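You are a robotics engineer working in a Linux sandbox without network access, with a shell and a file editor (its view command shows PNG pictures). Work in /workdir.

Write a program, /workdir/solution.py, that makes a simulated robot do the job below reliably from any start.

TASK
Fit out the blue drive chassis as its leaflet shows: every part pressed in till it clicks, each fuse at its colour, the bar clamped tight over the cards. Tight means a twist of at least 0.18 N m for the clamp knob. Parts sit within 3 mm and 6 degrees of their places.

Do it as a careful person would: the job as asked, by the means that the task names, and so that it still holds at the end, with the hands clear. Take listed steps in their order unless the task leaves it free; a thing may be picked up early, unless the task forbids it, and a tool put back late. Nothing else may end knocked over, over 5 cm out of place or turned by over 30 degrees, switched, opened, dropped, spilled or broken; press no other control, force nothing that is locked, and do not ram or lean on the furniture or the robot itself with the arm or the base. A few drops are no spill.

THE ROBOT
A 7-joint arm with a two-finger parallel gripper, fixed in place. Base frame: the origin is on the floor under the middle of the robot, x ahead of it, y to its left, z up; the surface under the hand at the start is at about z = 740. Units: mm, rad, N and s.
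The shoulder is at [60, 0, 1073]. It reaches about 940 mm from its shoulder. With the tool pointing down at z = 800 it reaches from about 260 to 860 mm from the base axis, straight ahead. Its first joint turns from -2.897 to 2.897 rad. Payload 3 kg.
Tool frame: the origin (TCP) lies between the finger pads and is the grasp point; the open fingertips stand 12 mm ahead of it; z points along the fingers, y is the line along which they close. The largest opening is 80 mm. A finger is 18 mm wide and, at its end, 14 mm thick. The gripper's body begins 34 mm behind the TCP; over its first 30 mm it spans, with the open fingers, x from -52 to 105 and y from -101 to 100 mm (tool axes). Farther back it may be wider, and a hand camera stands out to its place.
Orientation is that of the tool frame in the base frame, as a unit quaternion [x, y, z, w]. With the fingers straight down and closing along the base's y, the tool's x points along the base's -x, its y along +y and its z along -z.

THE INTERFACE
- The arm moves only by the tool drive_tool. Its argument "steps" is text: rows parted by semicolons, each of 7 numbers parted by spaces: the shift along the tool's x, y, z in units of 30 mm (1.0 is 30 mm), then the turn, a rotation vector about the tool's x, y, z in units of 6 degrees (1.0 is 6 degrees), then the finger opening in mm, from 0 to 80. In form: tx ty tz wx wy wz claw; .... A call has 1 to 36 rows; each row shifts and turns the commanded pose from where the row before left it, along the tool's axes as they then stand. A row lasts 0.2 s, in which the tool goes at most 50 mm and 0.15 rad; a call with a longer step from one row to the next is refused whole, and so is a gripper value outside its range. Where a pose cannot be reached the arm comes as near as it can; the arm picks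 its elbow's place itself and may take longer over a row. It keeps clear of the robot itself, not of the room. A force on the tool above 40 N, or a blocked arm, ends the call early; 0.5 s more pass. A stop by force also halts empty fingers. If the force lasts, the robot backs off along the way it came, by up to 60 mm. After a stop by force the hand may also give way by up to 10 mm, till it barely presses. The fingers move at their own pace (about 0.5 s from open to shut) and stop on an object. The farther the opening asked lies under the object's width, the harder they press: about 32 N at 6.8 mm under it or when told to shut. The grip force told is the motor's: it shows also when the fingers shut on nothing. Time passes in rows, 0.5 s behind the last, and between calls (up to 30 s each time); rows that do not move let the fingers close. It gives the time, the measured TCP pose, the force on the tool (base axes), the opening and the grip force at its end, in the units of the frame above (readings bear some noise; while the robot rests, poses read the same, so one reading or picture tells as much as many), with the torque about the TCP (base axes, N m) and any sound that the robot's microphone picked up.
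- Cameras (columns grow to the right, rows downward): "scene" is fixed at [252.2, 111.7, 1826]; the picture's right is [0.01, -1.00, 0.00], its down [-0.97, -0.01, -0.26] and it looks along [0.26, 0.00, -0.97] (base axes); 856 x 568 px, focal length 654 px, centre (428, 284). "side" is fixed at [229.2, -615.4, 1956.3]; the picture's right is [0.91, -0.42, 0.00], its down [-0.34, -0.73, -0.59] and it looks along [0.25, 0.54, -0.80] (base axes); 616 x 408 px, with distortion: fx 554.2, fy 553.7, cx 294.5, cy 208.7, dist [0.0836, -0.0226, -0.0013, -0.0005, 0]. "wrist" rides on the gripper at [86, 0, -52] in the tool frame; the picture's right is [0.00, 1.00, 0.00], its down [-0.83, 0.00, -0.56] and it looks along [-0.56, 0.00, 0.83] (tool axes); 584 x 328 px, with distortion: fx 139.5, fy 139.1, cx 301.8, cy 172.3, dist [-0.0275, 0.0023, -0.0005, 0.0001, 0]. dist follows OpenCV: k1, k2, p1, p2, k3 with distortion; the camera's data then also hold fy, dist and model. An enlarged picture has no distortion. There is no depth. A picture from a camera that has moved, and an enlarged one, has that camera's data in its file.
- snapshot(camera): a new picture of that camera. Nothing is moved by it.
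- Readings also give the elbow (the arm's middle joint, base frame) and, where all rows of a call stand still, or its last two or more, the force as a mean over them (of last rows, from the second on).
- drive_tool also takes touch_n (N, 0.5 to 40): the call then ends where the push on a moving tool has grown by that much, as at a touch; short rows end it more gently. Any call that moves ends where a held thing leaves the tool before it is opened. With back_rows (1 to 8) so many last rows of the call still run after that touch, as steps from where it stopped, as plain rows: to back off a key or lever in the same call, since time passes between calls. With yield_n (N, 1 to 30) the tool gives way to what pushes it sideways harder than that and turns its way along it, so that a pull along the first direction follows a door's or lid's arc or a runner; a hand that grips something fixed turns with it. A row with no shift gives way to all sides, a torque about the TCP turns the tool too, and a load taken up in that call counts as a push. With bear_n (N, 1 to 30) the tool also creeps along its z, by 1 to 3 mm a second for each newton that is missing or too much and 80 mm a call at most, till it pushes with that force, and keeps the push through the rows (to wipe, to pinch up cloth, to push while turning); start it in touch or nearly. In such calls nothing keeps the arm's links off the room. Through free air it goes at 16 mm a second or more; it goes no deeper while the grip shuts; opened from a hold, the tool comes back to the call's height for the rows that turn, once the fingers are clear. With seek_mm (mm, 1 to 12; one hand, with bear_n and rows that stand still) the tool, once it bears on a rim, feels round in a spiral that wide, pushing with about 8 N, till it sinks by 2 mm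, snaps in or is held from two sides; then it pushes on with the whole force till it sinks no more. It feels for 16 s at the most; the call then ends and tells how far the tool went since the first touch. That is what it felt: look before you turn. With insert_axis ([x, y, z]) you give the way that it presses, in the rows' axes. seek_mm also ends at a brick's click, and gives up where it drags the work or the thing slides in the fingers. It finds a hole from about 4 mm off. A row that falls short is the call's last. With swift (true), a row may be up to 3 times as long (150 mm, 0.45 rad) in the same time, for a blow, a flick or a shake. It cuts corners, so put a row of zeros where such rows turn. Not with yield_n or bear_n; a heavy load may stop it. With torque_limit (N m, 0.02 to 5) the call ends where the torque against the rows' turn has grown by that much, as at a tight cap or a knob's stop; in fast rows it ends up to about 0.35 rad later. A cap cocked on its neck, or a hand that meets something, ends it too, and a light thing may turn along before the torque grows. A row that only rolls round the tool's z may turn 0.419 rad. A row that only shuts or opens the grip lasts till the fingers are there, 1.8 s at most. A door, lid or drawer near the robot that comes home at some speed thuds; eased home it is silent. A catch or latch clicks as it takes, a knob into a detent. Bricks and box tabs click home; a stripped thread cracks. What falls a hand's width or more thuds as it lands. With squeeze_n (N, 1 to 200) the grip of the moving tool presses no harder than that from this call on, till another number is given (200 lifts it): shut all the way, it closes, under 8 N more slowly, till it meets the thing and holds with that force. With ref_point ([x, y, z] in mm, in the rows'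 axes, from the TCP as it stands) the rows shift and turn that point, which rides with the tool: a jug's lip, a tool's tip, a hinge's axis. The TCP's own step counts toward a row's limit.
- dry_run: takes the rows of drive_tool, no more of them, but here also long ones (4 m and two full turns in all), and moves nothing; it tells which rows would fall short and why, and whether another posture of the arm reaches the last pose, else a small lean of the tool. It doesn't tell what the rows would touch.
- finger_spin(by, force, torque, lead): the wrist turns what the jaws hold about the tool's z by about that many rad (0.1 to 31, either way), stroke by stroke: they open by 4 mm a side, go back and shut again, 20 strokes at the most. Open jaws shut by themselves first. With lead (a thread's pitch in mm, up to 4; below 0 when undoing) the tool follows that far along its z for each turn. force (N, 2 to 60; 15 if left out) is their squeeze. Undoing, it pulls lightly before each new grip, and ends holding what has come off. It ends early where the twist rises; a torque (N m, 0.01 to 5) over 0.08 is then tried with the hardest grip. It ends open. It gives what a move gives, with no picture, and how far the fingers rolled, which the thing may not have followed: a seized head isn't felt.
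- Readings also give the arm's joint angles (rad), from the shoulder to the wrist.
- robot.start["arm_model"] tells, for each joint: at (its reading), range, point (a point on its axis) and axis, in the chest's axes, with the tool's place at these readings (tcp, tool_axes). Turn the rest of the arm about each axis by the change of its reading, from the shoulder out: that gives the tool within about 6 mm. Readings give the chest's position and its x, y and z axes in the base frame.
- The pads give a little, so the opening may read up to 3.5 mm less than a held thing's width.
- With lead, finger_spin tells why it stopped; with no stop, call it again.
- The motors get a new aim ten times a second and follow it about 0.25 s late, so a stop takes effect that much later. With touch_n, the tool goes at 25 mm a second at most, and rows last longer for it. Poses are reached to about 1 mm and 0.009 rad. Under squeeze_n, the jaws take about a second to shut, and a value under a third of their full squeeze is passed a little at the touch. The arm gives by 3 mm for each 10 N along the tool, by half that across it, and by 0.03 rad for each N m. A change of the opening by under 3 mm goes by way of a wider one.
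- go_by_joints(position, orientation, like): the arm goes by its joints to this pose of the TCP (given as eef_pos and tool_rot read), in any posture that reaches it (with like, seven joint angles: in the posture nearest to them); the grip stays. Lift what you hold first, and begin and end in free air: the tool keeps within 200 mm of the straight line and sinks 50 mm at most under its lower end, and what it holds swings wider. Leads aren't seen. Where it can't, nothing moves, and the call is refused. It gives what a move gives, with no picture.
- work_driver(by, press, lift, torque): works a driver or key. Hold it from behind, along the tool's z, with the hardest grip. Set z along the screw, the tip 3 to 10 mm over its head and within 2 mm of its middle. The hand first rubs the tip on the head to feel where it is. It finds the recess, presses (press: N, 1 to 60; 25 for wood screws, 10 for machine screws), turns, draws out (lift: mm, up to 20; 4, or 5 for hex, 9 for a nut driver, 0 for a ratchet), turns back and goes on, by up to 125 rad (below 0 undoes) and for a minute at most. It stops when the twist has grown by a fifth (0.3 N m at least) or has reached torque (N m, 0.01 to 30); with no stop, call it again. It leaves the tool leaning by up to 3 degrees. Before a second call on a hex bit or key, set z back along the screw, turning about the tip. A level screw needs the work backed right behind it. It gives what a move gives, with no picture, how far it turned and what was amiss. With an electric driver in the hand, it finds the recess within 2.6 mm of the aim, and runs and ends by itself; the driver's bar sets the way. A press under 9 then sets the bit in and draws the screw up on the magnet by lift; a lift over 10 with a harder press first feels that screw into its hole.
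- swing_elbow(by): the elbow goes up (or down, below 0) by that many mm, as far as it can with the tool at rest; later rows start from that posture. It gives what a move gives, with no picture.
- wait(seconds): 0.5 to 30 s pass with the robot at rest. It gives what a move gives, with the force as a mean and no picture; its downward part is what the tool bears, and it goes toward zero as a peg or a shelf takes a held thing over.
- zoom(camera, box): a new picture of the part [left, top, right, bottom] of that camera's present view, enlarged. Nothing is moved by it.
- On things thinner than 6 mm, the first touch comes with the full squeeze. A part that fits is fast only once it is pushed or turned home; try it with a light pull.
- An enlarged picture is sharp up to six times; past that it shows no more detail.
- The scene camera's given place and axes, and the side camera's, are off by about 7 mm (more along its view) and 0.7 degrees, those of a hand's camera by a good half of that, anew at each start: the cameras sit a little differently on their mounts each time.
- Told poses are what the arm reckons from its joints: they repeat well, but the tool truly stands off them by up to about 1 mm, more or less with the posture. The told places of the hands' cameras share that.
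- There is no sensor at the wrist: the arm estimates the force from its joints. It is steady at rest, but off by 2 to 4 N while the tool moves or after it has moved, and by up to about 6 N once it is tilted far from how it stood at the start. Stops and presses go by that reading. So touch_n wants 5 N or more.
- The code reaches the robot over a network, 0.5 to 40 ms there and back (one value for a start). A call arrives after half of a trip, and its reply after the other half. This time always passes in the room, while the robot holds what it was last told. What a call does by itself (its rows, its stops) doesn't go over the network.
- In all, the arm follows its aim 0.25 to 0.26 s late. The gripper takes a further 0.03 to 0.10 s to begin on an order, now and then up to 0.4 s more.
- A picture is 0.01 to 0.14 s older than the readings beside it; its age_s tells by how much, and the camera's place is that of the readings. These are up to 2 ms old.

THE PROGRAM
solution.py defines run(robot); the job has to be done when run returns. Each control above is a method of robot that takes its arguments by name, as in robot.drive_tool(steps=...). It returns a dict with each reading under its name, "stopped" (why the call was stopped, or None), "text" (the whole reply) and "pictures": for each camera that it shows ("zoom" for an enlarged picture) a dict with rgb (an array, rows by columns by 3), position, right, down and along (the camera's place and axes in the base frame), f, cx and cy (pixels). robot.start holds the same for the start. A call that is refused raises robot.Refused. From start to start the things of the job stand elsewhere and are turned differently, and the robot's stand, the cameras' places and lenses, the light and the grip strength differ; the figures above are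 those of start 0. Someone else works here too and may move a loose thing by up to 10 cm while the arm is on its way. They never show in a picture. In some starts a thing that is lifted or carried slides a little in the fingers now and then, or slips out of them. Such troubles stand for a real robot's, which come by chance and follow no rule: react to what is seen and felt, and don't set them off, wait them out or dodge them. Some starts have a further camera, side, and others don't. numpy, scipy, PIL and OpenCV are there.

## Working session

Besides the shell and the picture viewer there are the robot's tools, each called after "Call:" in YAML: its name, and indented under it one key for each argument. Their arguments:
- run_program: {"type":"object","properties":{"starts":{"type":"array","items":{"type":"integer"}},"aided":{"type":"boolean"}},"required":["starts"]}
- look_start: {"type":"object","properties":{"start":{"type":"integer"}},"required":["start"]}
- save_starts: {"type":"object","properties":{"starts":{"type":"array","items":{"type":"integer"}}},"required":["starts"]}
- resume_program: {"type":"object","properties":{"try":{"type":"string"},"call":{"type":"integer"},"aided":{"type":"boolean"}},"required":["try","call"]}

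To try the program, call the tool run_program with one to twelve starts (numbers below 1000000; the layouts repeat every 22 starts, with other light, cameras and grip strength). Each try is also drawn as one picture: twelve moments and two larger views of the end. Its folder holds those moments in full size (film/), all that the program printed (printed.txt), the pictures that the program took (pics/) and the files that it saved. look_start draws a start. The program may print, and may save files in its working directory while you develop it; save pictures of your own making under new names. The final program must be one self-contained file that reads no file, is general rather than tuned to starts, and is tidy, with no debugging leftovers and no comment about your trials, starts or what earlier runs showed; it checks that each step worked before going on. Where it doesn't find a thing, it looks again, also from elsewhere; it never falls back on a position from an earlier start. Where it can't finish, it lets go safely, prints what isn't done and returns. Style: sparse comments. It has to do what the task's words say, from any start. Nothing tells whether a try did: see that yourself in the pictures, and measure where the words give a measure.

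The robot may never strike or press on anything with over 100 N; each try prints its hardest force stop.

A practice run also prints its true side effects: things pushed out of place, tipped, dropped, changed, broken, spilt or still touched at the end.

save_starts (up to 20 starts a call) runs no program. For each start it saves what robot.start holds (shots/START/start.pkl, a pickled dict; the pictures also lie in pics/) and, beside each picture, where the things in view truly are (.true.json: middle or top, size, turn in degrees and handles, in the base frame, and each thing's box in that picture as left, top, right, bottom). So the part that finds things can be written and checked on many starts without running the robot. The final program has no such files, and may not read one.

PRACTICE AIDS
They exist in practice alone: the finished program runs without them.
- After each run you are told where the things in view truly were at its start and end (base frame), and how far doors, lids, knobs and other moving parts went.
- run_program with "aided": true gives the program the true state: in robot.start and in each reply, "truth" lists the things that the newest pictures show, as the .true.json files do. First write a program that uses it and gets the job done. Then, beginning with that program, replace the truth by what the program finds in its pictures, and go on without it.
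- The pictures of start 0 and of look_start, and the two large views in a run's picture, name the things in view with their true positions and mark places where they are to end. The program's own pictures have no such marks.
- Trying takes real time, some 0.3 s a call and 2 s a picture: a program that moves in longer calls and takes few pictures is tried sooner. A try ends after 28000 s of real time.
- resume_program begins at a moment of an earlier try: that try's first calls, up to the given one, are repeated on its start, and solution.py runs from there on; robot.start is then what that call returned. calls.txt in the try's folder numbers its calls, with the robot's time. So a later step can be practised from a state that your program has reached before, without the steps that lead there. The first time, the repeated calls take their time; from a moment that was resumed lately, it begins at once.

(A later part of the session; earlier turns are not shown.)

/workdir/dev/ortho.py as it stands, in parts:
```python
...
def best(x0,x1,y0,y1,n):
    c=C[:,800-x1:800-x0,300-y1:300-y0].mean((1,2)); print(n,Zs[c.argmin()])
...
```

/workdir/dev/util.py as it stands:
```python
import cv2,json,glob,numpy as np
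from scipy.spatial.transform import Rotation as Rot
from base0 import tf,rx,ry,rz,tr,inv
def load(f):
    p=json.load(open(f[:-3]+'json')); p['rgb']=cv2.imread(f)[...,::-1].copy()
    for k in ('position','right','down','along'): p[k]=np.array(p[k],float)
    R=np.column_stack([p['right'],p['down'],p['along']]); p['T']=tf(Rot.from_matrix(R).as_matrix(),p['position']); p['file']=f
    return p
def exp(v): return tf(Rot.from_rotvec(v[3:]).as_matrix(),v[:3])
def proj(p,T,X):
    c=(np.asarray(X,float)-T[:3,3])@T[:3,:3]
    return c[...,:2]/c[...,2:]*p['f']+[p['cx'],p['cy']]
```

```bash
cd /workdir && cat dev/m_ch2.py dev/m_parts.py dev/m_pad.py dev/m_hand.py dev/ortho.py; cat runs/008_start0/printed.txt | head -150
```

```text
from m_ch import *
import m_ch
np.set_printoptions(precision=2,suppress=True,linewidth=150)
V=[load(f) for f in sorted(glob.glob('../runs/005_start0/pics/*zoom.png'))]
G=[i//7 for i in range(len(V))]
S=np.array([1,1,1,.01,.01,.01])
par.update(hy=148,hb=50,cz=62,ly=125,px=38,py=114,pz=104,sx=-55,zb=14,nz=50)
par.update(hx=98, hy=149.6, wt=2.8, hf=24, hb=52, zb=14, sx=-56.5, f0=125, fp=27, fl=35, fw=15, fz=25, r0=33, rp=45, rl=32, rw=32, rz=25, t0=-48, tp=27, tl=35, tw=15, tz=25, cx=40, cy=0, cp=32, co=42, cw=74.5, cz=59, ct=3, lx=-22.00, ly=125, lw=24.3, lx1=-12.4, px=40, py=112, pz=104, pr=6.3, pcy=0, kw=10, kz=25, rsl=24, rsw=3, rsp=16, fsl=10, fsw=3, fsp=16, til=27, tiw=8, nz=47, nh=9, nw=20,ch=1.3,tch=1.3,kx=30,kl=40,ks=3,gx=34,gw=3,sz=122)
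T0=tr(708.2,124.7,739)
def rel(x,i): return inv(T0@exp(x[6:12]*S))@V[i]['T']@exp(x[12+6*G[i]:18+6*G[i]]*S)@exp(x[:6]*S)
def prior(x): return np.r_[x[:6]/[5,5,5,1,1,1],x[6:12]/[9,9,9,.2,.2,9],x[12:]/np.tile([.4,.4,.4,.1,.1,.1],7)]
x=np.zeros(54); x[:6]=[-4.08,-.46,1.15,.4,.11,.73]
par,x=adjust(build,par,[],V,rel,x,prior,[4,3,2,1.5],step=4)
free=[k for k in par if k not in('zb','lx','cp')]
par,x=adjust(build,par,free,V,rel,x,prior,[2,2,1.5,1.5,1,1,.7,.7],step=4)
show(par); print(x.reshape(-1,6)); print(T0@exp(x[6:12]*S))
pickle.dump((par,[rel(x,i) for i in range(len(V))],V),open('ch.pkl','wb'))
tile([draw(build(par),V[i],rel(x,i),k=1.2,step=1.) for i in (4,6,18,27)],2,'../pics/a.png')
from meas import *
import sys,pickle
from types import SimpleNamespace as NS
np.set_printoptions(precision=2,suppress=True,linewidth=150)
S=np.array([1,1,1,.01,.01,.01])
ALL=[load(f) for f in sorted(glob.glob('../runs/006_start0/pics/*zoom.png'))]
HE=exp(np.array([-4.78,-1.29,-.33,.56,.26,.44])*S)
def blade(m,x,y,w,t,z0,z1,c):
    m.prism([(z0,x-w/2),(z0,x+w/2),(z1+c*1.5,x+w/2),(z1,x+w/2-c),(z1,x-w/2+c),(z1+c*1.5,x-w/2)],y-t/2,y+t/2,axis=1,edges='tb')
def fuse(par):
    p=NS(**par); m=M(); m.cbox(0,0,p.l,p.w,-p.h,0,r=.7)
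    for s in (-1,1): blade(m,s*p.bx,0,p.bw,p.bt,-p.h,-p.H,1.5)
    return m
def relay(par):
    p=NS(**par); m=M(); m.cbox(0,0,p.l,p.w,-p.h,0,r=1.2)
    for s in (-1,1):
        for t in (-1,1): blade(m,s*p.bx,t*p.by,p.bw,p.bt,-p.h,-p.H,1.5)
    return m
def tb(par):
    p=NS(**par); m=M(); m.cbox(0,0,p.l,p.w,-p.h,0,r=.8); m.cbox(0,0,p.tl,p.tw,-p.H,-p.h,edges='sb')
    for i in range(4):
        x=(i-1.5)*p.p; m.circle((x,0,p.sz),p.sr,8)
        for s in (-1,1): m.mark([(x+a*p.hw/2,s*p.w/2,-p.hz+b*p.hh/2) for a,b in ((-1,-1),(1,-1),(1,1),(-1,1))],s*Y)
    return m
def knob(par):
    p=NS(**par); m=M(); m.prism(ngon(0,0,p.r,10),-p.h,0); m.circle((0,0,0),p.hr,12); return m
def bar(par):
    p=NS(**par); m=M(); m.cbox(0,0,p.w,p.l,-p.h,0,edges='tb',r=.2)
    for s in (-1,1):
        m.circle((0,s*p.hy,0),p.hr,12); m.cbox(0,s*p.sy,p.sl,p.sw,-p.H,-p.h,edges='ts',r=.8)
    return m
def card(par):
    p=NS(**par); m=M(); m.cbox(0,0,p.l,p.w,-p.h,0,r=1.2); m.cbox(0,0,p.pl,p.pt,-62,-p.pz,edges='ts'); m.box(-p.sl/2,p.sl/2,-p.sy,-1,-p.s1,-p.s0,edges=''); return m
def tray(par):
    p=NS(**par); m=M(); m.cbox(0,0,p.l,p.w,-p.h,0,edges='tb',r=.5)
    for i in (-1,0,1): m.rect(p.fx,i*p.fp,p.fl,p.fw,0)
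    for i in range(4): m.rect(p.tx,(i-1.5)*p.tp,p.tl,p.tw,0)
    for s in (-1,1): m.rect(p.rx,s*p.ry,p.rl,p.rw,0)
    return m
def rack(par):
    p=NS(**par); m=M(); m.cbox(0,0,p.l,p.w,-p.h,0,edges='tb',r=.5)
    for i in range(5): m.cbox(0,(i-2)*28.7,76,10,0,60,edges='')
    return m
def yaw(x,y,z,a): return tr(x,y,z)@rz(a+90)
J={
 'tb':(tb,dict(l=31,w=13,h=19,tl=27,tw=7,H=28,p=7,sz=.3,sr=2.4,hw=4,hh=5,hz=10),[(yaw(502,16,768,109),[4,8,12,7,15]),(yaw(527,-48,768,180),[5,9,13]),(yaw(845,-181,768,106),[53,56,59])],()),
 'relay':(relay,dict(l=28,w=28,h=26,bx=7,by=8,bw=6.3,bt=1.8,H=35.5),[(yaw(439,80,775.5,102),[6,10,14,16,18,20]),(None,[52,55,58])],()),
 'fuse':(fuse,dict(l=29,w=9,h=22,bx=8,bw=8,bt=1.8,H=32),[(None,[49,50,51]),(yaw(610,-140,779,-90),[43,45,47]),(yaw(610,-94,779,-90),[43,45,47])],()),
 'knob':(knob,dict(r=14.5,h=12,hr=3),[(tr(546,292,757),[22,24,25,27,28,30])],()),
 'bar':(bar,dict(w=20,l=248,h=8,hy=115,hr=3.7,sy=81,sl=36,sw=11,H=20),[(tr(558,133,760)@rz(-6),[4,7,11,12,15,17,19,21,22,23,25,26,28,29])],()),
 'card':(card,dict(l=40,w=12,h=20,pl=76,pt=2.4,pz=12,sl=28,sy=11,s0=24,s1=50),[(yaw(*c,830,-114),list(range(31,43))) for c in ((719,392.5),(743,446.5),(694.5,336.5))],('sl','sy','s0','s1')),
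 'tray':(tray,dict(l=200,w=150,h=17,fx=-70,fp=46,fl=27,fw=3,tx=0,tp=37,tl=29,tw=8,rx=70,ry=35,rl=22,rw=19),[(tr(680,-140,757),[43,44,45,46,47,48,54,57,60])],()),
 'rack':(rack,dict(l=96,w=160,h=24),[(yaw(718.5,390,764,-114),list(range(31,43)))],()),
}
def lying(c,zc,ends):
    return [tr(*c)@rz(a)@R@tr(0,0,zc) for a in ends for R in (rx(90),)]
name=sys.argv[1]; build,par,inst,fixed=J[name]
exec(sys.argv[2] if len(sys.argv)>2 else '')
def score(T,ids):
    m=build(par); I,F=samples(m,1.5); s=0
    for i in ids:
        p=ALL[i]; u,tn,vis=project(m,m.arr(),I,F,p,inv(T)@p['T']@HE)
        if vis.sum()<5: continue
        q,n,ok=search(p,u[vis],tn[vis],8,.25); s+=(ok*np.exp(-((q-u[vis])**2).sum(1)/30)).sum()
    return s
for k,(T,ids) in enumerate(inst):
    if T is None:
        c,zc=((674,-254,744.5),16) if name=='fuse' else ((826,-104,754),17.8)
        cand=[tr(*c)@rz(a)@rx(90)@rz(b)@tr(0,0,zc) for a in range(0,360,3) for b in ((0,) if name=='fuse' else (0,90))]
        inst[k]=(max(cand,key=lambda T:score(T,ids)),ids)
    if name=='knob':
        inst[k]=(max([T@tr(a,b,0)@rz(c) for a in range(-12,13,2) for b in range(-12,13,2) for c in (0,12,24)],key=lambda T:score(T,ids[1::2])),ids)
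V=[];K=[]
for k,(T,ids) in enumerate(inst):
    for i in ids: V.append(ALL[i]); K.append(k)
keys=sorted({tuple(p['position']) for p in V}); G=[keys.index(tuple(p['position'])) for p in V]; n=len(inst)
def rel(x,i): x=x.reshape(-1,6); return inv(inst[K[i]][0]@exp(x[K[i]]*S))@V[i]['T']@exp(x[n+G[i]]*S)@HE
def prior(x): x=x.reshape(-1,6); return np.r_[(x[:n]/[3,3,3,3,3,9]).ravel(),(x[n:]/[.25,.25,.25,.06,.06,.06]).ravel()]
x=np.zeros(6*(n+len(keys)))
par,x=adjust(build,par,[],V,rel,x,prior,[3,2,2],step=1.5,verbose=False)
par,x=adjust(build,par,[k for k in par if k not in fixed],V,rel,x,prior,([6,5,4] if name in('tray','rack') else [])+[3,3,2,2,1.5,1.5,1,1,.7],step=1.5,verbose=False)
print(name); show(par)
for k in range(n):
    T=inst[k][0]@exp(x[6*k:6*k+6]*S); print(T[:3,3],Rot.from_matrix(T[:3,:3]).as_euler('ZYX',degrees=True))
sel=np.linspace(0,len(V)-1,4).round().astype(int)
ims=[draw(build(par),V[i],rel(x,i),k=1.5,step=1 if name not in('tray','rack','bar') else 3,crop=True) for i in sel]
ims=[cv2.resize(i,None,fx=min(420/i.shape[1],300/i.shape[0]),fy=min(420/i.shape[1],300/i.shape[0]),interpolation=cv2.INTER_AREA) for i in ims]
tile(ims,4,f'../pics/f_{name}.png')
from meas import *
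from types import SimpleNamespace as NS
S=np.array([1,1,1,.01,.01,.01])
ALL=[load(f) for f in sorted(glob.glob('../runs/006_start0/pics/*zoom.png'))]
HE=exp(np.array([-4.78,-1.29,-.33,.56,.26,.44])*S)
# nominal mount from the start readings
import pickle
Ms=[]
for s in range(40):
    d=pickle.load(open(f'../shots/{s}/start.pkl','rb')); p=d['pictures']['wrist']
    T=inv(tf(Rot.from_quat(d['tool_rot']).as_matrix(),d['eef_pos']))@tf(np.column_stack([p['right'],p['down'],p['along']]),p['position'])
    Ms.append(T)
Ms=np.array(Ms); np.set_printoptions(precision=4,suppress=True); print(Ms.mean(0),Ms.std(0)); print(Ms[0])
MT=Ms[0]; MT[:3,:3]=Rot.from_matrix(MT[:3,:3]).as_matrix()
def build(par):
    p=NS(**par); m=M()
    for s in (-1,1):
        y=s*p.g/2
        m.mark([(p.hx,y+s*.8,p.z0),(p.hx,y+s*p.t,p.z0),(p.hx,y+s*p.t,p.z1),(p.hx,y+s*.8,p.z1)],X,False)
        m.mark([(p.hx,y+s*p.t,p.z1),(p.hx,y+s*p.T,p.z1),(p.hx,y+s*p.T,p.z0)],X,False)
        m.mark([(-p.hx2,y+s*1,p.z0),(-p.hx2,y+s*p.t,p.z0),(p.hx,y+s*p.t,p.z0)],-Z,False)
    return m
ims=[]
for ids,g in (([0,1],80),([2],30),([3],0)):
    par=dict(g=g,hx=8.8,hx2=8.8,z0=-6,z1=11,t=9,T=14)
    V=[ALL[i] for i in ids]
    rel=lambda x,i: MT@HE@exp(x*S)
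    par,x=adjust(build,par,[k for k in par if k not in('g','hx')],V,rel,np.zeros(6),lambda x:x/.01,[2,2,1.5,1,.5,.5],step=1,verbose=False)
    show(par); ims.append(draw(build(par),V[0],rel(x,0),k=1,step=.5))
tile(ims,3,'../pics/b.png')
import sys; sys.argv=['x','tb']
src=open('m_parts.py').read().split("name=sys.argv[1]")[0]; exec(src)
import m_ch
V=[load(f) for f in sorted(glob.glob('../runs/008_start0/pics/*zoom.png'))]
d=pickle.load(open('../shots/0/start.pkl','rb')); p=d['pictures']['wrist']
MT=inv(tf(Rot.from_quat(d['tool_rot']).as_matrix(),d['eef_pos']))@tf(Rot.from_matrix(np.column_stack([p['right'],p['down'],p['along']])).as_matrix(),p['position'])
par=dict(l=40,w=11.8,h=18.3,pl=76,pt=2.1,pz=16,sl=28,sy=3,s0=24,s1=50)
ims=[]
for i in range(4):
    T0=ry(180)@tr(0,0,3)
    rel=lambda x,k: inv(T0@exp(x*S))@MT@HE
    _,x=adjust(card,par,[],[V[i]],rel,np.zeros(6),lambda x:x/[2,1,2,3,5,2],[2,2,1.5,1,.7,.5],step=1,verbose=False)
    print(i,x); ims.append(draw(card(par),V[i],rel(x,0),k=1.4))
cp=pickle.load(open('ch.pkl','rb'))[0]
for i in (2,3,6,7,14,15,26,27):
    T0=tr(707.5,124.6,738.75)
    rel=lambda x,k: inv(T0@exp(x*S))@V[i]['T']@HE
    _,x=adjust(m_ch.build,cp,[],[V[i]],rel,np.zeros(6),lambda x:x/[2,2,.5,.1,.1,.1],[2,2,1.5,1,.7,.5],step=2,verbose=False)
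    print('ch',i,x)
    if i in(2,26): ims.append(draw(m_ch.build(cp),V[i],rel(x,0),k=1.4))
tile([ims[k] for k in (0,2,4,5)],2,'../pics/a.png')
from util import *
import pickle
V=pickle.load(open('v005.pkl','rb'))
def ortho(p,Z,x0,x1,y0,y1,s):
    xs,ys=np.meshgrid(np.arange(x1,x0,-s),np.arange(y1,y0,-s),indexing='ij')
    u=proj(p,p['T'],np.stack([xs,ys,0*xs+Z],-1)).astype(np.float32)
    return cv2.remap(p['rgb'],u[...,0],u[...,1],cv2.INTER_CUBIC)
# plane sweep: best height per pixel
vs=[V[i] for i in (0,7,14,21,28,35,42)]
Zs=np.arange(738,850,.5)
C=[]
for Z in Zs:
    o=np.array([ortho(p,Z,580,800,-40,300,1.) for p in vs]).astype(float)
    m=o.sum(-1,keepdims=True)>0
    med=(o*m).sum(0)/np.maximum(m.sum(0),1)
    e=np.sort(np.where(m[...,0],np.abs(o-np.median(o,0)).sum(-1),200),0)[:5].mean(0)
    C.append(e)
C=np.array(C)
def best(x0,x1,y0,y1,n):
    c=C[:,800-x1:800-x0,300-y1:300-y0].mean((1,2)); print(n,Zs[c.argmin()])
best(660,680,20,90,'motors text'); best(660,680,190,265,'labels'); best(625,655,0,105,'tb'); best(625,655,110,180,'relay');best(625,655,195,265,'fuse')
o=ortho(V[28],750,580,800,-40,300,.2)
for x in range(580,801,20): cv2.line(o,(0,(800-x)*5),(20,(800-x)*5),(255,0,255),1); cv2.putText(o,str(x),(22,(800-x)*5+4),0,.5,(255,0,255))
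for y in range(-40,301,20): cv2.line(o,((300-y)*5,0),((300-y)*5,20),(255,0,255),1); cv2.putText(o,str(y),((300-y)*5-10,35),0,.5,(255,0,255))
cv2.imwrite('../pics/a.png',o[...,::-1])
print(V[28]['T'])
down 11.5 [717.7, 389.2, 827.4] F [0.8, -0.7, 1.8] w 15.9 0.0 [ 0.5  -0.27  0.12] [-0.09  0.09 -0.01]
grip 12.6 [717.7, 389.3, 827.4] F [0.9, -0.24, 1.89] w 11.3 31.9 [ 0.54 -0.18  0.13] [-0.2   0.11 -0.01]
up 13.7 [717.1, 388.8, 857.4] F [2.7, -1.2, -0.8] w 11.3 32.0
over 17.3 [747.7, 188.5, 887.8] F [1.9, 0.4, 1.9] w 11.0 32.0 [ -0.1   -0.1  -49.25] [0.11 0.11 0.11]
stopped stopped in row 1: the force on the tool changed by as much as was asked; the commanded pose now lies on the row's line, as far along as the tool got
touch 18.5 [747.2, 188.6, 880.9] F [0.4, 0.6, 1.6] w 11.0 31.5 [  0.4    0.   -42.35] [0.11 0.23 0.11] stopped in row 1: the force on the tool changed by as much as was asked; the commanded pose now lies on the row's line, as far along as the tool got
 p 19.2 [747.5, 188.7, 881.0] F [-1.8, 0.6, 4.0] w 11.0 31.8
 p 19.9 [747.2, 188.3, 880.8] F [-1.2, 1.8, 4.7] w 11.0 32.1
 p 20.6 [747.5, 188.6, 880.8] F [-3.3, 0.0, 8.1] w 11.0 31.9
 p 21.3 [747.4, 188.6, 880.7] F [-3.2, -0.1, 7.5] w 11.0 32.1
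 p 22.0 [747.2, 188.6, 880.6] F [-3.6, -0.3, 8.9] w 11.0 32.2
 p 22.7 [747.2, 188.4, 880.4] F [-4.8, 0.6, 10.4] w 11.0 31.7
 p 23.4 [747.0, 188.9, 880.3] F [-5.5, -0.2, 12.1] w 11.0 31.7
 p 24.1 [746.8, 188.7, 880.1] F [-6.5, 0.2, 14.0] w 11.0 31.7
 p 24.8 [746.8, 188.7, 879.9] F [-6.7, 0.2, 15.8] w 11.0 31.8
 p 25.5 [749.4, 188.2, 878.1] F [2.2, 0.9, 12.0] w 11.0 32.3
 p 26.2 [749.7, 188.3, 877.8] F [3.1, 0.1, 12.7] w 11.0 32.3
 p 26.9 [749.7, 188.3, 877.7] F [3.1, 0.1, 12.7] w 11.0 32.2
 p 27.6 [750.3, 188.6, 877.3] F [3.3, -0.3, 13.5] w 11.0 32.1
 p 28.3 [750.5, 188.5, 877.2] F [3.6, -0.8, 15.3] w 11.0 31.6
 p 29.0 [750.8, 188.6, 876.9] F [3.7, -0.9, 16.9] w 11.0 31.6
 p 29.7 [751.2, 188.1, 876.7] F [3.2, 0.2, 18.6] w 10.7 31.7
end 29.7 [751.2, 188.1, 876.7] F [3.2, 0.2, 18.6] w 10.7 31.7 [ -3.6   -0.5  -38.15] [-0.23 -0.34  0.23]
left 32.8 [751.2, 187.0, 907.5] F [2.3, 0.0, -0.8] w 17.7 0.0
down 39.4 [609.2, -140.0, 779.0] F [2.8, -0.4, -1.9] w 24.9 0.0 [-0.08  0.12  0.24] [-0.11 -0.34 -0.11]
grip 40.5 [609.2, -140.0, 779.1] F [2.82, -0.59, -1.85] w 8.1 32.1 [-0.08  0.12  0.14] [-0.11 -0.34 -0.11]
up 41.6 [609.1, -140.0, 809.6] F [1.9, -0.5, -1.8] w 8.1 31.6
over 47.5 [650.8, 249.7, 797.2] F [2.1, -0.2, 0.7] w 8.1 31.5 [  0.2    0.   -12.45] [-0.11 -0.46 -0.11]
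touch 48.5 [651.3, 250.0, 790.0] F [2.2, -0.7, 7.5] w 8.1 31.8 [-0.3   0.3  -5.25] [-0.11 -0.46  0.  ]
 p 49.2 [651.5, 250.0, 789.5] F [0.4, -1.0, 8.7] w 8.1 31.5
 p 49.9 [651.4, 250.0, 789.5] F [2.0, -0.6, 9.1] w 8.1 32.1
 p 50.6 [651.4, 249.9, 789.1] F [1.1, -0.9, 10.8] w 8.1 31.6
 p 51.3 [651.7, 250.0, 787.3] F [2.2, 0.4, 9.6] w 8.1 32.1
 p 52.0 [651.9, 250.1, 786.6] F [1.8, 0.7, 9.2] w 8.1 32.2
 p 52.7 [651.7, 249.9, 785.4] F [1.6, 0.1, 9.8] w 8.1 31.8 heard: snap
 p 53.4 [651.7, 249.9, 784.9] F [1.3, -0.5, 11.0] w 8.1 31.9
 p 54.1 [651.8, 250.0, 784.8] F [0.3, -0.7, 13.3] w 8.1 31.6
 p 54.8 [651.8, 250.0, 784.8] F [-0.6, -1.3, 15.3] w 8.1 32.2
 p 55.5 [651.8, 250.0, 784.8] F [-1.6, -1.6, 17.3] w 8.1 32.1
 p 56.2 [651.8, 250.0, 784.8] F [-2.3, -1.9, 19.5] w 8.1 32.6
 p 56.9 [651.8, 250.0, 784.8] F [-3.2, -2.3, 21.6] w 8.1 31.9
 p 57.6 [651.9, 250.0, 784.7] F [-4.3, -2.9, 23.6] w 8.1 32.1
 p 58.3 [651.9, 250.0, 784.7] F [-5.2, -3.4, 25.5] w 8.1 32.4
end 58.3 [651.9, 250.0, 784.7] F [-5.2, -3.4, 25.5] w 8.1 32.4 [-0.9   0.3   0.05] [-0.11 -0.46  0.  ]
left 61.2 [651.5, 248.7, 814.2] F [2.7, -1.4, -0.5] w 15.1 0.1
down 71.5 [438.8, 79.3, 774.3] F [0.7, -1.6, 0.7] w 45.2 0.0 [-0.33 -0.48 -0.2 ] [ 0.02 -0.23 -0.02]
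grip 72.6 [438.8, 79.2, 774.1] F [0.33, -1.64, 2.79] w 27.3 32.0 [-0.31 -0.58  0.  ] [ 0.02 -0.23 -0.02]
up 73.7 [438.5, 79.6, 804.5] F [2.6, 0.9, -0.4] w 27.5 0.0
stopped stopped in row 2: the held thing left the tool; the commanded pose is now the measured one
over 78.6 [651.0, 157.6, 800.3] F [1.0, -2.2, 0.1] w 0.0 21.7 [  0.    -0.1  -13.05] [-0.   -0.11 -0.23]
touch 79.5 [651.4, 158.0, 789.6] F [0.6, 0.6, 0.0] w 0.0 21.8 [-0.4   0.3  -2.35] [-0.   -0.11 -0.23]
 p 80.2 [651.1, 157.8, 788.4] F [0.1, -0.2, 0.0] w 0.0 22.2
 p 80.9 [651.2, 157.7, 787.7] F [0.7, -0.6, -0.5] w 0.0 22.9
 p 81.6 [651.3, 157.8, 786.5] F [0.8, -0.9, 0.3] w 0.0 22.2
 p 82.3 [651.1, 157.9, 785.5] F [1.1, -1.3, 0.2] w 0.0 22.5
 p 83.0 [651.1, 157.9, 784.6] F [1.3, -1.2, 0.5] w 0.0 22.0
 p 83.7 [651.1, 157.8, 783.9] F [1.0, -0.5, 0.6] w 0.0 21.8
 p 84.4 [651.3, 157.7, 782.4] F [1.4, -0.6, 0.5] w 0.0 23.1
 p 85.1 [651.4, 158.1, 781.5] F [1.1, -1.5, 1.0] w 0.0 21.9
 p 85.8 [651.5, 157.9, 780.2] F [1.9, -1.5, 0.9] w 0.0 21.8
 p 86.5 [651.5, 157.9, 779.4] F [2.2, -1.1, 1.2] w 0.0 22.1
 p 87.2 [651.5, 158.2, 778.4] F [1.5, -1.3, 1.7] w 0.0 22.0
 p 87.9 [651.5, 158.0, 777.2] F [1.5, -1.7, 1.6] w 0.0 21.8
 p 88.6 [651.4, 158.0, 776.2] F [0.9, -1.1, 1.7] w 0.0 22.1
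 p 89.3 [651.4, 158.1, 775.7] F [0.8, -1.4, 1.1] w 0.0 22.4
end 89.3 [651.4, 158.1, 775.7] F [0.8, -1.4, 1.1] w 0.0 22.4 [-0.4   0.4  11.55] [-0.11 -0.11 -0.23]
left 92.4 [650.7, 157.8, 806.0] F [2.9, 1.1, -1.5] w 33.1 0.0
down 98.3 [500.8, 15.1, 768.7] F [1.0, -0.1, -0.3] w 29.9 0.0 [ 0.06 -0.18 -0.2 ] [-0.08 -0.24  0.14]
grip 99.4 [500.8, 15.1, 768.7] F [1.19, 0.1, -0.3] w 12.2 32.3 [ 0.06 -0.18 -0.2 ] [-0.08 -0.24  0.14]
up 100.5 [500.5, 15.0, 798.6] F [2.0, -1.7, -1.8] w 12.2 31.7
over 106.2 [651.0, 49.7, 794.3] F [3.3, -2.8, 0.1] w 12.2 32.5 [  0.     0.1  -12.05] [ 0.23 -0.11 -0.11]
touch 107.1 [650.8, 49.9, 784.3] F [3.5, -0.9, 0.8] w 12.2 31.9 [ 0.2   0.3  -2.05] [ 0.11 -0.11 -0.11]
 p 107.8 [650.9, 49.9, 784.1] F [3.1, -1.0, 2.4] w 12.2 31.9
 p 108.5 [651.1, 49.9, 783.0] F [3.3, -0.8, 3.1] w 12.2 31.9 heard: snap
 p 109.2 [651.1, 49.9, 783.0] F [1.3, -1.1, 6.0] w 12.2 31.9
 p 109.9 [651.1, 49.9, 783.0] F [0.5, -1.1, 8.1] w 12.2 31.8
 p 110.6 [651.1, 49.9, 783.0] F [-0.4, -1.0, 10.4] w 12.2 31.8
 p 111.3 [651.1, 49.9, 783.0] F [-1.5, -1.1, 12.6] w 12.2 32.2
 p 112.0 [651.1, 49.9, 783.0] F [-2.4, -1.3, 14.9] w 12.2 31.8
 p 112.8 [651.1, 49.9, 783.0] F [-3.3, -1.3, 17.2] w 12.2 32.1
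 p 113.5 [651.1, 49.9, 783.0] F [-4.3, -1.6, 19.3] w 12.2 32.4
 p 114.2 [651.1, 49.9, 783.0] F [-5.1, -1.6, 21.3] w 12.2 32.1
 p 114.8 [651.1, 50.0, 783.0] F [-6.2, -1.7, 23.5] w 12.2 32.5
 p 115.5 [651.1, 49.9, 783.0] F [-7.1, -1.8, 25.5] w 12.2 32.5
 p 116.2 [651.1, 49.9, 783.0] F [-8.3, -1.7, 27.6] w 12.2 31.7
 p 117.0 [651.1, 50.0, 783.0] F [-9.3, -1.8, 29.7] w 12.2 32.0
end 117.0 [651.1, 50.0, 783.0] F [-9.3, -1.8, 29.7] w 12.2 32.0 [-0.1   0.4  -0.75] [ 0.11 -0.23 -0.11]
left 119.9 [651.1, 49.8, 812.9] F [2.7, -1.0, -1.5] w 20.0 0.0
down 127.2 [525.7, -48.8, 775.8] F [1.3, -0.6, 1.8] w 30.2 0.0 [-0.05  0.1  -0.3 ] [-0.08 -0.08  0.  ]
grip 128.3 [525.7, -48.8, 775.8] F [1.54, -0.53, 1.95] w 11.9 32.1 [-0.05  0.1  -0.3 ] [-0.08 -0.08  0.  ]
up 129.4 [525.3, -48.8, 805.5] F [1.6, -0.4, 0.3] w 11.9 32.0
over 135.7 [651.3, 22.6, 801.3] F [1.1, 0.0, -1.5] w 11.9 32.0 [ -0.3    0.   -12.05] [ 0.11 -0.23  0.34]
touch 136.5 [651.9, 22.5, 795.5] F [2.9, 0.5, 0.0] w 11.9 32.7 [-0.9  -0.1  -6.25] [ 0.11 -0.34  0.34]
end 136.5 [651.9, 22.5, 795.5] F [2.9, 0.5, 0.0] w 11.9 32.7 [-0.9  -0.1  -6.25] [ 0.11 -0.34  0.34]
left 139.4 [651.0, 22.0, 825.4] F [1.6, -1.3, -0.3] w 20.0 0.0
top 143.5 [651.0, 23.0, 796.6] F [0.9, -1.6, -0.6] w 0.0 24.8 [ 0.    0.4  -2.35] [ 0.11 -0.23  0.23]
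 p 144.2 [650.9, 23.2, 795.5] F [0.3, -2.0, -0.5] w 0.0 25.2
 p 144.9 [651.1, 23.1, 795.3] F [-0.1, -2.0, 1.7] w 0.0 24.7
 p 145.6 [650.7, 23.1, 794.4] F [-0.8, -2.1, 2.1] w 0.0 24.8 heard: snap
 p 146.3 [650.7, 23.1, 794.4] F [-1.4, -2.2, 4.7] w 0.0 24.7
 p 147.0 [650.8, 23.1, 794.4] F [-2.2, -2.3, 6.8] w 0.0 25.0
 p 147.7 [650.9, 23.1, 794.4] F [-2.9, -2.2, 9.0] w 0.0 25.2
 p 148.4 [651.0, 23.2, 794.3] F [-4.0, -2.5, 11.6] w 0.0 25.0
 p 149.1 [651.1, 23.3, 794.3] F [-4.9, -0.5, 13.5] w 0.0 24.9
 p 149.8 [651.2, 23.4, 794.3] F [-5.6, -0.7, 14.2] w 0.0 25.0
 p 150.5 [651.2, 23.4, 794.3] F [-3.6, -0.3, 16.4] w 0.0 25.2
 p 151.2 [651.6, 23.6, 794.4] F [-4.9, -0.2, 18.0] w 0.0 24.8
 p 151.9 [651.7, 23.5, 794.4] F [-5.9, -0.3, 21.3] w 0.0 25.0
 p 152.6 [651.8, 23.5, 794.4] F [-6.8, 0.0, 22.7] w 0.0 24.8
 p 153.3 [651.8, 23.6, 794.4] F [-8.0, -0.1, 25.2] w 0.0 24.5
end 153.3 [651.8, 23.6, 794.4] F [-8.0, -0.1, 25.2] w 0.0 24.5 [-0.8   1.   -0.15] [ 0.   -0.34  0.23]
down 167.1 [556.2, 132.7, 761.8] F [2.6, -0.2, 1.8] w 35.1 0.0 [0.12 0.59 0.61] [ 0.08 -0.09 -0.07]
grip 169.0 [556.6, 133.4, 762.0] F [2.0, -0.28, 2.05] w 19.4 32.0 [-0.62  0.26  0.41] [ 0.08 -0.09 -0.07]
up 170.1 [556.6, 133.3, 791.4] F [1.9, -0.7, -3.0] w 19.4 31.7
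over 174.2 [747.8, 124.5, 875.2] F [1.2, 0.8, -2.3] w 19.4 32.1 [  0.1    0.   -23.65] [-0.    0.16 -0.16]
stopped stopped in row 1: the force on the tool changed by as much as was asked; the commanded pose now lies on the row's line, as far along as the tool got
touch 175.8 [748.5, 124.3, 860.4] F [1.3, -0.2, -0.3] w 19.4 31.8 [ 0.3  -0.7  -8.85] [ 0.24 -0.41 -0.32] stopped in row 1: the force on the tool changed by as much as was asked; the commanded pose now lies on the row's line, as far along as the tool got
down 188.1 [551.7, 294.2, 758.3] F [0.8, 0.1, 1.1] w 44.4 0.1 [-0.11 -0.15  0.3 ] [0.27 0.41 0.24]
grip 189.2 [551.2, 294.3, 758.3] F [1.51, 0.62, 0.34] w 27.8 32.2 [0.31 0.13 0.3 ] [0.24 0.52 0.24]
up 190.3 [551.1, 294.6, 789.2] F [0.8, -1.0, -1.0] w 27.8 31.5
over 197.5 [747.7, 237.0, 886.2] F [0.5, -0.3, 0.6] w 27.8 32.0 [  0.1    0.2  -18.65] [0.46 0.23 0.23]
stopped stopped in row 1: the force on the tool changed by as much as was asked; the commanded pose now lies on the row's line, as far along as the tool got
touch 199.0 [748.2, 237.3, 871.2] F [2.9, -0.2, 2.1] w 27.5 31.9 [-0.4   0.5  -3.65] [0.46 0.23 0.23] stopped in row 1: the force on the tool changed by as much as was asked; the commanded pose now lies on the row's line, as far along as the tool got
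spin 260.8 [750.2, 237.0, 869.1] F [2.21, 0.86, 1.53] w 43.5 0.1 [-2.4   0.2  -1.55] [ 0.64  0.64 91.13] fingers rolled: 17.279 strokes: 7
[-0.11, 0.26, -0.08]
spin 321.9 [749.9, 237.4, 866.3] F [1.87, -0.32, 0.26] w 41.5 0.1 [-2.1   0.6   1.25] [-0.13  0.51 91.46] fingers rolled: 15.708 strokes: 6
[0.01, 0.28, -0.07]
spin 358.1 [750.2, 237.0, 865.8] F [1.79, 0.09, -0.33] w 41.5 0.0 [-2.4   0.2   1.75] [-0.34  0.92 -4.93] fingers rolled: 5.236 strokes: 4 stopped: the twist at the wrist rose to the torque asked for
[0.08, 0.2, 0.02]
```

View /workdir/start0/pics/000_scene.png

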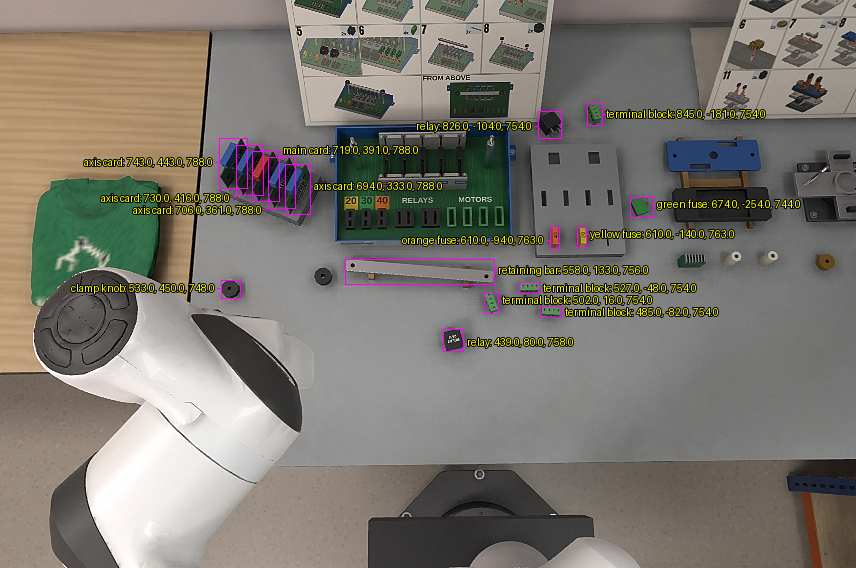

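```bash
cd /workdir && ls shots/1 shots/1/pics && python3 -c "
import json,glob
d=json.load(open(glob.glob('shots/1/pics/*scene*.true.json')[0]))
print(json.dumps(d)[:3000])
import pickle
s=pickle.load(open('shots/1/start.pkl','rb'))
for k,v in s.items():
    if k=='pictures':
        for c,p in v.items(): print(c,{a:(b if a!='rgb' else b.shape) for a,b in p.items()})
    else: print(k,str(v)[:1200])
"; cat dev/m_ch.py; cat runs/008_start0/calls.txt | head -5; ls runs/008_start0
```

```text
shots/1:
pics
start.pkl

shots/1/pics:
000_scene.json
000_scene.png
000_scene.true.json
000_side.json
000_side.png
000_side.true.json
000_wrist.json
000_wrist.png
000_wrist.true.json
{"time_s": 0.0, "things": [{"name": "retaining bar", "centre": [596.0, -185.0, 756.0], "size": [248.0, 20.0, 8.0], "yaw": -132.0, "tilt": 0, "foot_top_z": [752.0, 760.0], "box": [394, 306, 515, 352]}, {"name": "main card", "centre": [845.0, -144.0, 788.0], "size": [12.0, 76.0, 84.0], "yaw": -113.0, "tilt": 2, "foot_top_z": [746.0, 830.0], "box": [527, 417, 538, 463]}, {"name": "axis card", "centre": [868.0, -92.0, 788.0], "size": [17.0, 76.0, 84.0], "yaw": -113.0, "tilt": 2, "foot_top_z": [746.0, 830.0], "box": [555, 416, 571, 462]}, {"name": "axis card", "centre": [820.0, -202.0, 788.0], "size": [17.0, 76.0, 84.0], "yaw": -113.0, "tilt": 2, "foot_top_z": [746.0, 830.0], "box": [492, 417, 505, 464]}, {"name": "axis card", "centre": [856.0, -119.0, 788.0], "size": [17.0, 76.0, 84.0], "yaw": -113.0, "tilt": 2, "foot_top_z": [746.0, 830.0], "box": [540, 416, 555, 462]}, {"name": "axis card", "centre": [832.0, -174.0, 788.0], "size": [17.0, 76.0, 84.0], "yaw": -113.0, "tilt": 2, "foot_top_z": [746.0, 830.0], "box": [508, 417, 521, 463]}, {"name": "yellow fuse", "centre": [518.0, -435.0, 746.0], "size": [9.0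, 29.0, 32.0], "yaw": 44.0, "tilt": 70, "foot_top_z": [737.0, 756.0], "box": [316, 338, 333, 355]}, {"name": "green fuse", "centre": [393.0, -500.0, 763.0], "size": [9.0, 29.0, 32.0], "yaw": -139.0, "tilt": 0, "foot_top_z": [747.0, 779.0], "box": [261, 295, 274, 310]}, {"name": "orange fuse", "centre": [479.0, -212.0, 744.0], "size": [9.0, 29.0, 32.0], "yaw": 129.0, "tilt": 90, "foot_top_z": [740.0, 749.0], "box": [409, 273, 427, 292]}, {"name": "relay", "centre": [380.0, -340.0, 758.0], "size": [28.0, 28.0, 36.0], "yaw": 122.0, "tilt": 0, "foot_top_z": [740.0, 775.0], "box": [329, 253, 349, 274]}, {"name": "relay", "centre": [347.0, -448.0, 758.0], "size": [28.0, 28.0, 36.0], "yaw": 54.0, "tilt": 0, "foot_top_z": [740.0, 775.0], "box": [274, 263, 293, 280]}, {"name": "terminal block", "centre": [438.0, -289.0, 754.0], "size": [13.0, 31.0, 28.0], "yaw": 56.0, "tilt": 0, "foot_top_z": [740.0, 768.0], "box": [370, 271, 379, 288]}, {"name": "terminal block", "centre": [493.0, -138.0, 754.0], "size": [13.0, 31.0, 28.0], "yaw": 44.0, "tilt": 0, "foot_top_z": [740.0, 768.0], "box": [448, 264, 459, 282]}, {"name": "terminal block", "centre": [307.0, -355.0, 754.0], "size": [13.0, 31.0, 28.0], "yaw": -59.0, "tilt": 0, "foot_top_z": [740.0, 768.0], "box": [317, 234, 327, 243]}, {"name": "terminal block", "centre": [291.0, -516.0, 754.0], "size": [13.0, 31.0, 28.0], "yaw": -110.0, "tilt": 0, "foot_top_z": [740.0, 768.0], "box": [237, 252, 247, 269]}, {"name": "clamp knob", "centre": [735.0, -85.0, 748.0], "size": [29.0, 29.0, 17.0], "yaw": -1.0, "tilt": 0, "foot_top_z": [740.0, 757.0], "box": [521, 364, 537, 379]}]}
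stopped None
text time_s: 0.0
eef_pos: [388.7, -290.6, 1058.3]
tool_rot: [0.0, 1.0, 0.0, 0.0]
ft_force: [0.0, 0.0, 0.0]
ft_torque: [0.0, 0.0, 0.0]
gripper_width: 80.0
gripper_force: 0.0
joint angles: [0.133, -0.454, -0.801, 2.429, -0.367, 1.07, -0.431]
elbow: [-17.8, -70.0, 1382.2]
chest position: [0.1, -0.0, 1073.0]
chest axes: [[1.0, 0.0, 0.0], [0.0, 1.0, 0.0], [0.0, 0.0, 1.0]]
time_s 0.0
eef_pos [388.7, -290.6, 1058.3]
tool_rot [0.0, 1.0, 0.0, 0.0]
ft_force [0.0, 0.0, 0.0]
ft_torque [0.0, 0.0, 0.0]
gripper_width 80.0
gripper_force 0.0
joint angles [0.133, -0.454, -0.801, 2.429, -0.367, 1.07, -0.431]
elbow [-17.8, -70.0, 1382.2]
chest position [0.1, -0.0, 1073.0]
chest axes [[1.0, 0.0, 0.0], [0.0, 1.0, 0.0], [0.0, 0.0, 1.0]]
scene {'position': array([ 612.6, -250.9, 1801.4]), 'right': array([0.4186, 0.9082, 0.    ]), 'down': array([ 0.901 , -0.4154, -0.1249]), 'along': array([-0.1134,  0.0523, -0.9922]), 'f': 520.9, 'cx': 428.0, 'cy': 284.0, 'age_s': 0.033, 'rgb': (568, 856, 3)}
wrist {'position': array([ 301.4, -291.3, 1111.5]), 'right': array([0.0016, 1.    , 0.0016]), 'down': array([ 0.827 , -0.0022,  0.5622]), 'along': array([ 5.622e-01,  4.000e-04, -8.270e-01]), 'f': 139.5, 'cx': 301.8, 'cy': 172.3, 'fy': 139.1, 'dist': array([-0.0275,  0.0023, -0.0005,  0.0001,  0.    ]), 'model': 'radial', 'age_s': 0.047, 'rgb': (328, 584, 3)}
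side {'position': array([ 612.8,  432.3, 1496.5]), 'right': array([-0.9913,  0.1318,  0.    ]), 'down': array([ 0.0884,  0.6647, -0.7419]), 'along': array([-0.0977, -0.7354, -0.6705]), 'f': 511.2, 'cx': 294.5, 'cy': 208.7, 'fy': 510.7, 'dist': array([ 0.0836, -0.0226, -0.0013, -0.0005,  0.    ]), 'model': 'radial', 'age_s': 0.042, 'rgb': (408, 616, 3)}
arm_model {'at': [0.13247, -0.45396, -0.80058, 2.42863, -0.36669, 1.06954, -0.43179], 'range': [[-2.86234, 2.86234], [-1.72788, 1.72788], [-2.86234, 2.86234], [0.10472, 3.03687], [-2.86234, 2.86234], [-0.57596, 3.12414], [-3.64774, 2.07694]], 'point': [[60.0, 0.0, 0.0], [60.0, 0.0, 0.0], [-77.3, -18.3, 284.0], [-18.3, -70.2, 309.2], [308.7, -253.6, 192.4], [308.7, -253.6, 192.4], [388.7, -290.5, 85.4]], 'axis': [[0.0, 0.0, 1.0], [-0.1321, 0.9912, 0.0], [-0.4346, -0.0579, 0.8987], [0.5474, 0.7755, 0.3147], [0.7965, -0.3674, -0.4802], [0.419, 0.908, 0.0003], [0.0006, 0.0001, -1.0]], 'slides': [False, False, False, False, False, False, False], 'tcp': [388.7, -290.5, -14.6], 'tool_axes': [[-1.0, 0.0005, -0.0006], [0.0005, 1.0, 0.0001], [0.0006, 0.0001, -1.0]]}
from meas import *
import pickle,sys
from types import SimpleNamespace as NS
par=dict(hx=95,hy=150,wt=2,hf=24,hb=55,zb=16,sx=-56,f0=122,fp=27,fl=35,fw=15,fz=28,r0=32,rp=44,rl=32,rw=32,rz=27,t0=-48,tp=27,tl=35,tw=15,tz=28,
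 cx=37,cy=0,cp=32,co=41,cw=76,cz=56,ct=3,lx=-22,ly=122,lw=24,lx1=-9,px=37,py=114,pz=102,pr=6,pcy=0,kw=10,kz=27,rsl=24,rsw=4,rsp=16,fsl=11,fsw=4,fsp=16,til=27,tiw=8,nz=46,nh=10,nw=20)
def build(par):
    p=NS(**par); m=M()
    m.box(-p.hx,-p.hx+p.wt,-p.hy,p.hy,0,p.hf,edges='ts')
    m.box(p.hx-p.wt,p.hx,-p.hy,p.hy,0,p.hb,edges='ts')
    for s in (-1,1):
        a,b=sorted((s*p.hy,s*(p.hy-p.wt)))
        m.prism([(0,-p.hx),(0,p.hx),(p.hb,p.hx),(p.hf,-p.hx)],a,b,axis=1,edges='')
        for y,n in ((a,-Y),(b,Y)): m.seg.append((np.array([-p.hx,y,p.hf]),np.array([p.hx,y,p.hb]),n,Z,0))
    m.box(-p.hx,p.hx,-p.hy,p.hy,0,p.zb,edges='')
    m.rect(0,0,2*(p.hx-p.wt),2*(p.hy-p.wt),p.zb)
    for i in range(3):
        y=p.f0-i*p.fp; m.cbox(p.sx,y,p.fl,p.fw,p.zb,p.fz,edges='tsf',r=.5,solid=False); m.cbox(p.sx,y,p.fl,p.fw,p.zb,p.fz-2,edges='')
        for s in (-1,1): m.rect(p.sx+s*p.fsp/2,y,p.fsl,p.fsw,p.fz-p.ch)
        y=p.ly-i*p.fp; m.mark([(p.lx-10,y+p.lw/2,p.zb),(p.lx1,y+p.lw/2,p.zb),(p.lx1,y-p.lw/2,p.zb),(p.lx-10,y-p.lw/2,p.zb)],Z,False)
    for i in range(2):
        y=p.r0-i*p.rp; m.cbox(p.sx,y,p.rl,p.rw,p.zb,p.rz,edges='tf',r=.5,solid=False); m.cbox(p.sx,y,p.rl,p.rw,p.zb,p.rz-2,edges='')
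        for s in (-1,1): m.rect(p.sx,y+s*p.rsp/2,p.rsl,p.rsw,p.rz-p.ch)
    for i in range(4):
        y=p.t0-i*p.tp; m.cbox(p.sx,y,p.tl,p.tw,p.zb,p.tz,edges='t',r=.3,solid=False); m.cbox(p.sx,y,p.tl,p.tw,p.zb,p.tz-2,edges=''); m.rect(p.sx,y,p.til,p.tiw,p.tz-p.tch)
    for s in (-1,1):
        m.cbox(p.cx+s*(p.co-p.ct/2),p.cy,p.ct,2*p.cw,p.zb,p.cz,edges='tsf')
        m.cbox(p.cx+s*(p.co-p.ct-3),p.cy,6,2*p.cw,p.zb,p.cz,edges='')
        for i in range(5):
            for t in (-1,1): m.mark([(p.cx+s*p.gx,(i-2)*p.cp+t*p.gw/2,z) for z in (p.kz+3,p.cz-10)],-s*X,False)
        m.prism(ngon(p.px,p.pcy+s*p.py,p.pr,6),p.zb,p.pz,edges='t'); m.prism(ngon(p.px,p.pcy+s*p.py,3,12),p.pz,p.sz,edges='t')
    for i in range(5):
        y=p.cy+(i-2)*p.cp
        m.cbox(p.cx,y,68,p.kw,p.zb,p.kz,edges='t',solid=False); m.cbox(p.cx,y,68,p.kw,p.zb,p.kz-2,edges=''); m.rect(p.kx,y,p.kl,p.ks,p.kz-p.ch)
        x=p.cx-p.co; m.mark([(x,y-p.nw/2,p.nz-p.nh/2),(x,y+p.nw/2,p.nz-p.nh/2),(x,y+p.nw/2,p.nz+p.nh/2),(x,y-p.nw/2,p.nz+p.nh/2)],-X)
    return m
if __name__=='__main__':
    V=pickle.load(open('v005.pkl','rb'))
    T=tr(708.5,124.5,740)
    tile([draw(build(par),V[i],inv(T)@V[i]['T'],k=1.5,step=2) for i in (0,7,14,21,28,35)],2,'../pics/a.png')
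1 1.7 s drive_tool
2 4.2 s drive_tool
3 5.3 s drive_tool
4 6.0 s drive_tool
5 6.7 s drive_tool
calls.txt
film
film.png
pics
printed.txt
solution.py
```

```bash
cd /workdir/dev && cat > coarse.py <<'EOF'
from util import *
import pickle
def project(p,X):
    R=np.column_stack([p['right'],p['down'],p['along']]); c=(X-p['position'])@R
    x=c[...,:2]/np.maximum(c[...,2:],1e-3); r2=np.minimum((x*x).sum(-1,keepdims=True),9)
    if p.get('dist') is not None: x=x*(1+p['dist'][0]*r2+p['dist'][1]*r2*r2)
    return x*[p['f'],p.get('fy',p['f'])]+[p['cx']-.5,p['cy']-.5]
def ortho(p,T,x0,x1,y0,y1,s,z=0):
    xs,ys=np.meshgrid(np.arange(x1,x0,-s),np.arange(y1,y0,-s),indexing='ij')
    X=np.stack([xs,ys,0*xs+z],-1)@T[:3,:3].T+T[:3,3]
    u=project(p,X).astype(np.float32)
    return cv2.remap(p['rgb'],u[...,0],u[...,1],cv2.INTER_LINEAR)
def feats(o):
    r,g,b=np.moveaxis(o.astype(np.float32),-1,0); s=r+g+b+30
    return np.stack([np.clip((g-np.maximum(r,b))/s*8,0,1),np.clip((b-np.maximum(r,g))/s*8,0,1),np.clip((r-b)/s*4-.5,0,1)],-1)
def templ(yaw,s):
    n=int(190/s); xs,ys=np.meshgrid(-np.arange(-n,n+1)*s,-np.arange(-n,n+1)*s,indexing='ij')
    c,si=np.cos(np.radians(yaw)),np.sin(np.radians(yaw)); x=c*xs+si*ys; y=-si*xs+c*ys
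    d=np.maximum(abs(x)-98,abs(y)-150); cage=(x>-5)&(x<85)&(abs(y)<78)
    lab=(abs(x+22)<10)&((abs(y-125)<12)|(abs(y-71)<12))
    g=np.where(d<-8,np.where(cage|lab|(abs(x+56)<17),0,1),np.where((d>4)&(d<25),-1,0))
    b=np.where(abs(d)<8,1.5,np.where(d<-15,-.3,0))
    return np.stack([g,b,lab*8.],-1).astype(np.float32)
def find(pics):
    s=5; F=[feats(ortho(p,np.eye(4),0,1100,-1000,1000,s,755)) for p in pics]; best=[]
    for f in F:
        for yaw in range(-180,180,4):
            t=templ(yaw,s); r=cv2.matchTemplate(f,t,cv2.TM_CCORR); _,v,_,(j,i)=cv2.minMaxLoc(r); n=len(t)//2
            best.append((v,1100-(i+n)*s,1000-(j+n)*s,yaw))
    return max(best)
if __name__=='__main__':
    out={}
    for k in range(22):
        d=pickle.load(open(f'../shots/{k}/start.pkl','rb'))
        r=[find([p]) for p in d['pictures'].values()]
        v,x,y,yaw=max(r); out[k]=(x,y,yaw)
        print(k,[tuple(int(a) for a in b) for b in r],'az',round(np.degrees(np.arctan2(y,x))),'r',round(np.hypot(x,y)),d['eef_pos'])
    pickle.dump(out,open('coarse.pkl','wb'))
EOF
time python3 coarse.py
```

```text
0 [(1454, 715, 125, 4), (1137, 720, 125, 0), (1427, 715, 130, 0)] az 10 r 726 [339.4, 330.0, 1132.0]
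1 [(1439, 665, -345, -44), (1213, 660, -345, -44), (1462, 670, -330, -44)] az -26 r 747 [388.7, -290.6, 1058.3]
2 [(1443, 690, 255, 0), (1264, 710, 280, 0), (1462, 695, 285, 0)] az 22 r 751 [432.8, 89.3, 1101.4]
3 [(1503, 710, 80, 0), (1217, 720, 75, 0), (1447, 715, 70, 0)] az 6 r 714 [443.8, -96.2, 1067.9]
4 [(1519, 700, 120, 0), (1190, 715, 125, 0), (1311, 695, 135, 0)] az 10 r 710 [478.7, -73.0, 1052.4]
5 [(1537, 730, 275, 0), (1232, 710, 285, 0), (1458, 710, 280, 0)] az 21 r 780 [396.0, 107.9, 1120.7]
6 [(1485, 705, 70, 0), (1198, 710, 70, 0), (1266, 710, 65, 0)] az 6 r 708 [452.8, 276.3, 1081.1]
7 [(1069, 705, 85, 4), (1332, 710, 80, 0), (1203, 715, 70, 0)] az 6 r 714 [514.7, 52.9, 1073.1]
8 [(1461, 655, -330, -44), (1082, 665, -345, -44), (1390, 655, -335, -44)] az -27 r 733 [162.6, -451.6, 1082.2]
9 [(1469, 380, 690, 44), (1049, 380, 695, 48), (1332, 370, 690, 48)] az 61 r 788 [119.7, 410.4, 1078.9]
10 [(1495, 690, 160, 0), (1206, 715, 175, 0), (1400, 710, 185, 4)] az 13 r 708 [474.4, 21.6, 1065.3]
11 [(1480, 710, 170, 4), (632, 705, 170, -4), (1470, 710, 170, 4)] az 13 r 730 [244.6, 332.2, 1043.2]
12 [(1430, 710, 175, 0), (1193, 725, 180, 4), (1484, 695, 180, 0)] az 15 r 718 [389.1, -133.5, 1125.6]
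13 [(1437, 485, 600, 48), (1348, 480, 595, 48), (1409, 480, 590, 48)] az 51 r 772 [476.2, 288.3, 1111.2]
14 [(1489, 705, 70, 0), (1219, 710, 80, 0), (1413, 705, 75, 0)] az 6 r 708 [459.9, -113.8, 1094.9]
15 [(1469, 590, -395, -44), (1222, 590, -415, -44), (1235, 605, -410, -44)] az -34 r 710 [467.3, 7.4, 1108.8]
16 [(1500, 685, 100, 0), (1236, 705, 130, 0), (1399, 700, 140, 4)] az 8 r 692 [396.4, 162.6, 1114.7]
17 [(1448, 700, 70, 0), (1161, 710, 80, 0), (1193, 710, 55, 4)] az 6 r 703 [424.8, 235.1, 1064.2]
18 [(1480, 490, 590, 48), (1292, 485, 595, 48), (1362, 500, 595, 48)] az 50 r 767 [430.4, 27.8, 1089.7]
19 [(1540, 705, 290, 0), (1216, 705, 275, 0), (1436, 715, 270, 0)] az 22 r 762 [443.0, 223.2, 1097.3]
20 [(1506, 710, 80, 0), (1230, 705, 75, 0), (1379, 710, 75, 0)] az 6 r 714 [395.1, 7.2, 1075.2]
21 [(1496, 710, 30, 0), (1243, 710, 20, 0), (1148, 750, 60, 4)] az 2 r 711 [428.4, 304.0, 1056.4]
real	0m43.681s
user	0m42.918s
sys	0m0.368s
```

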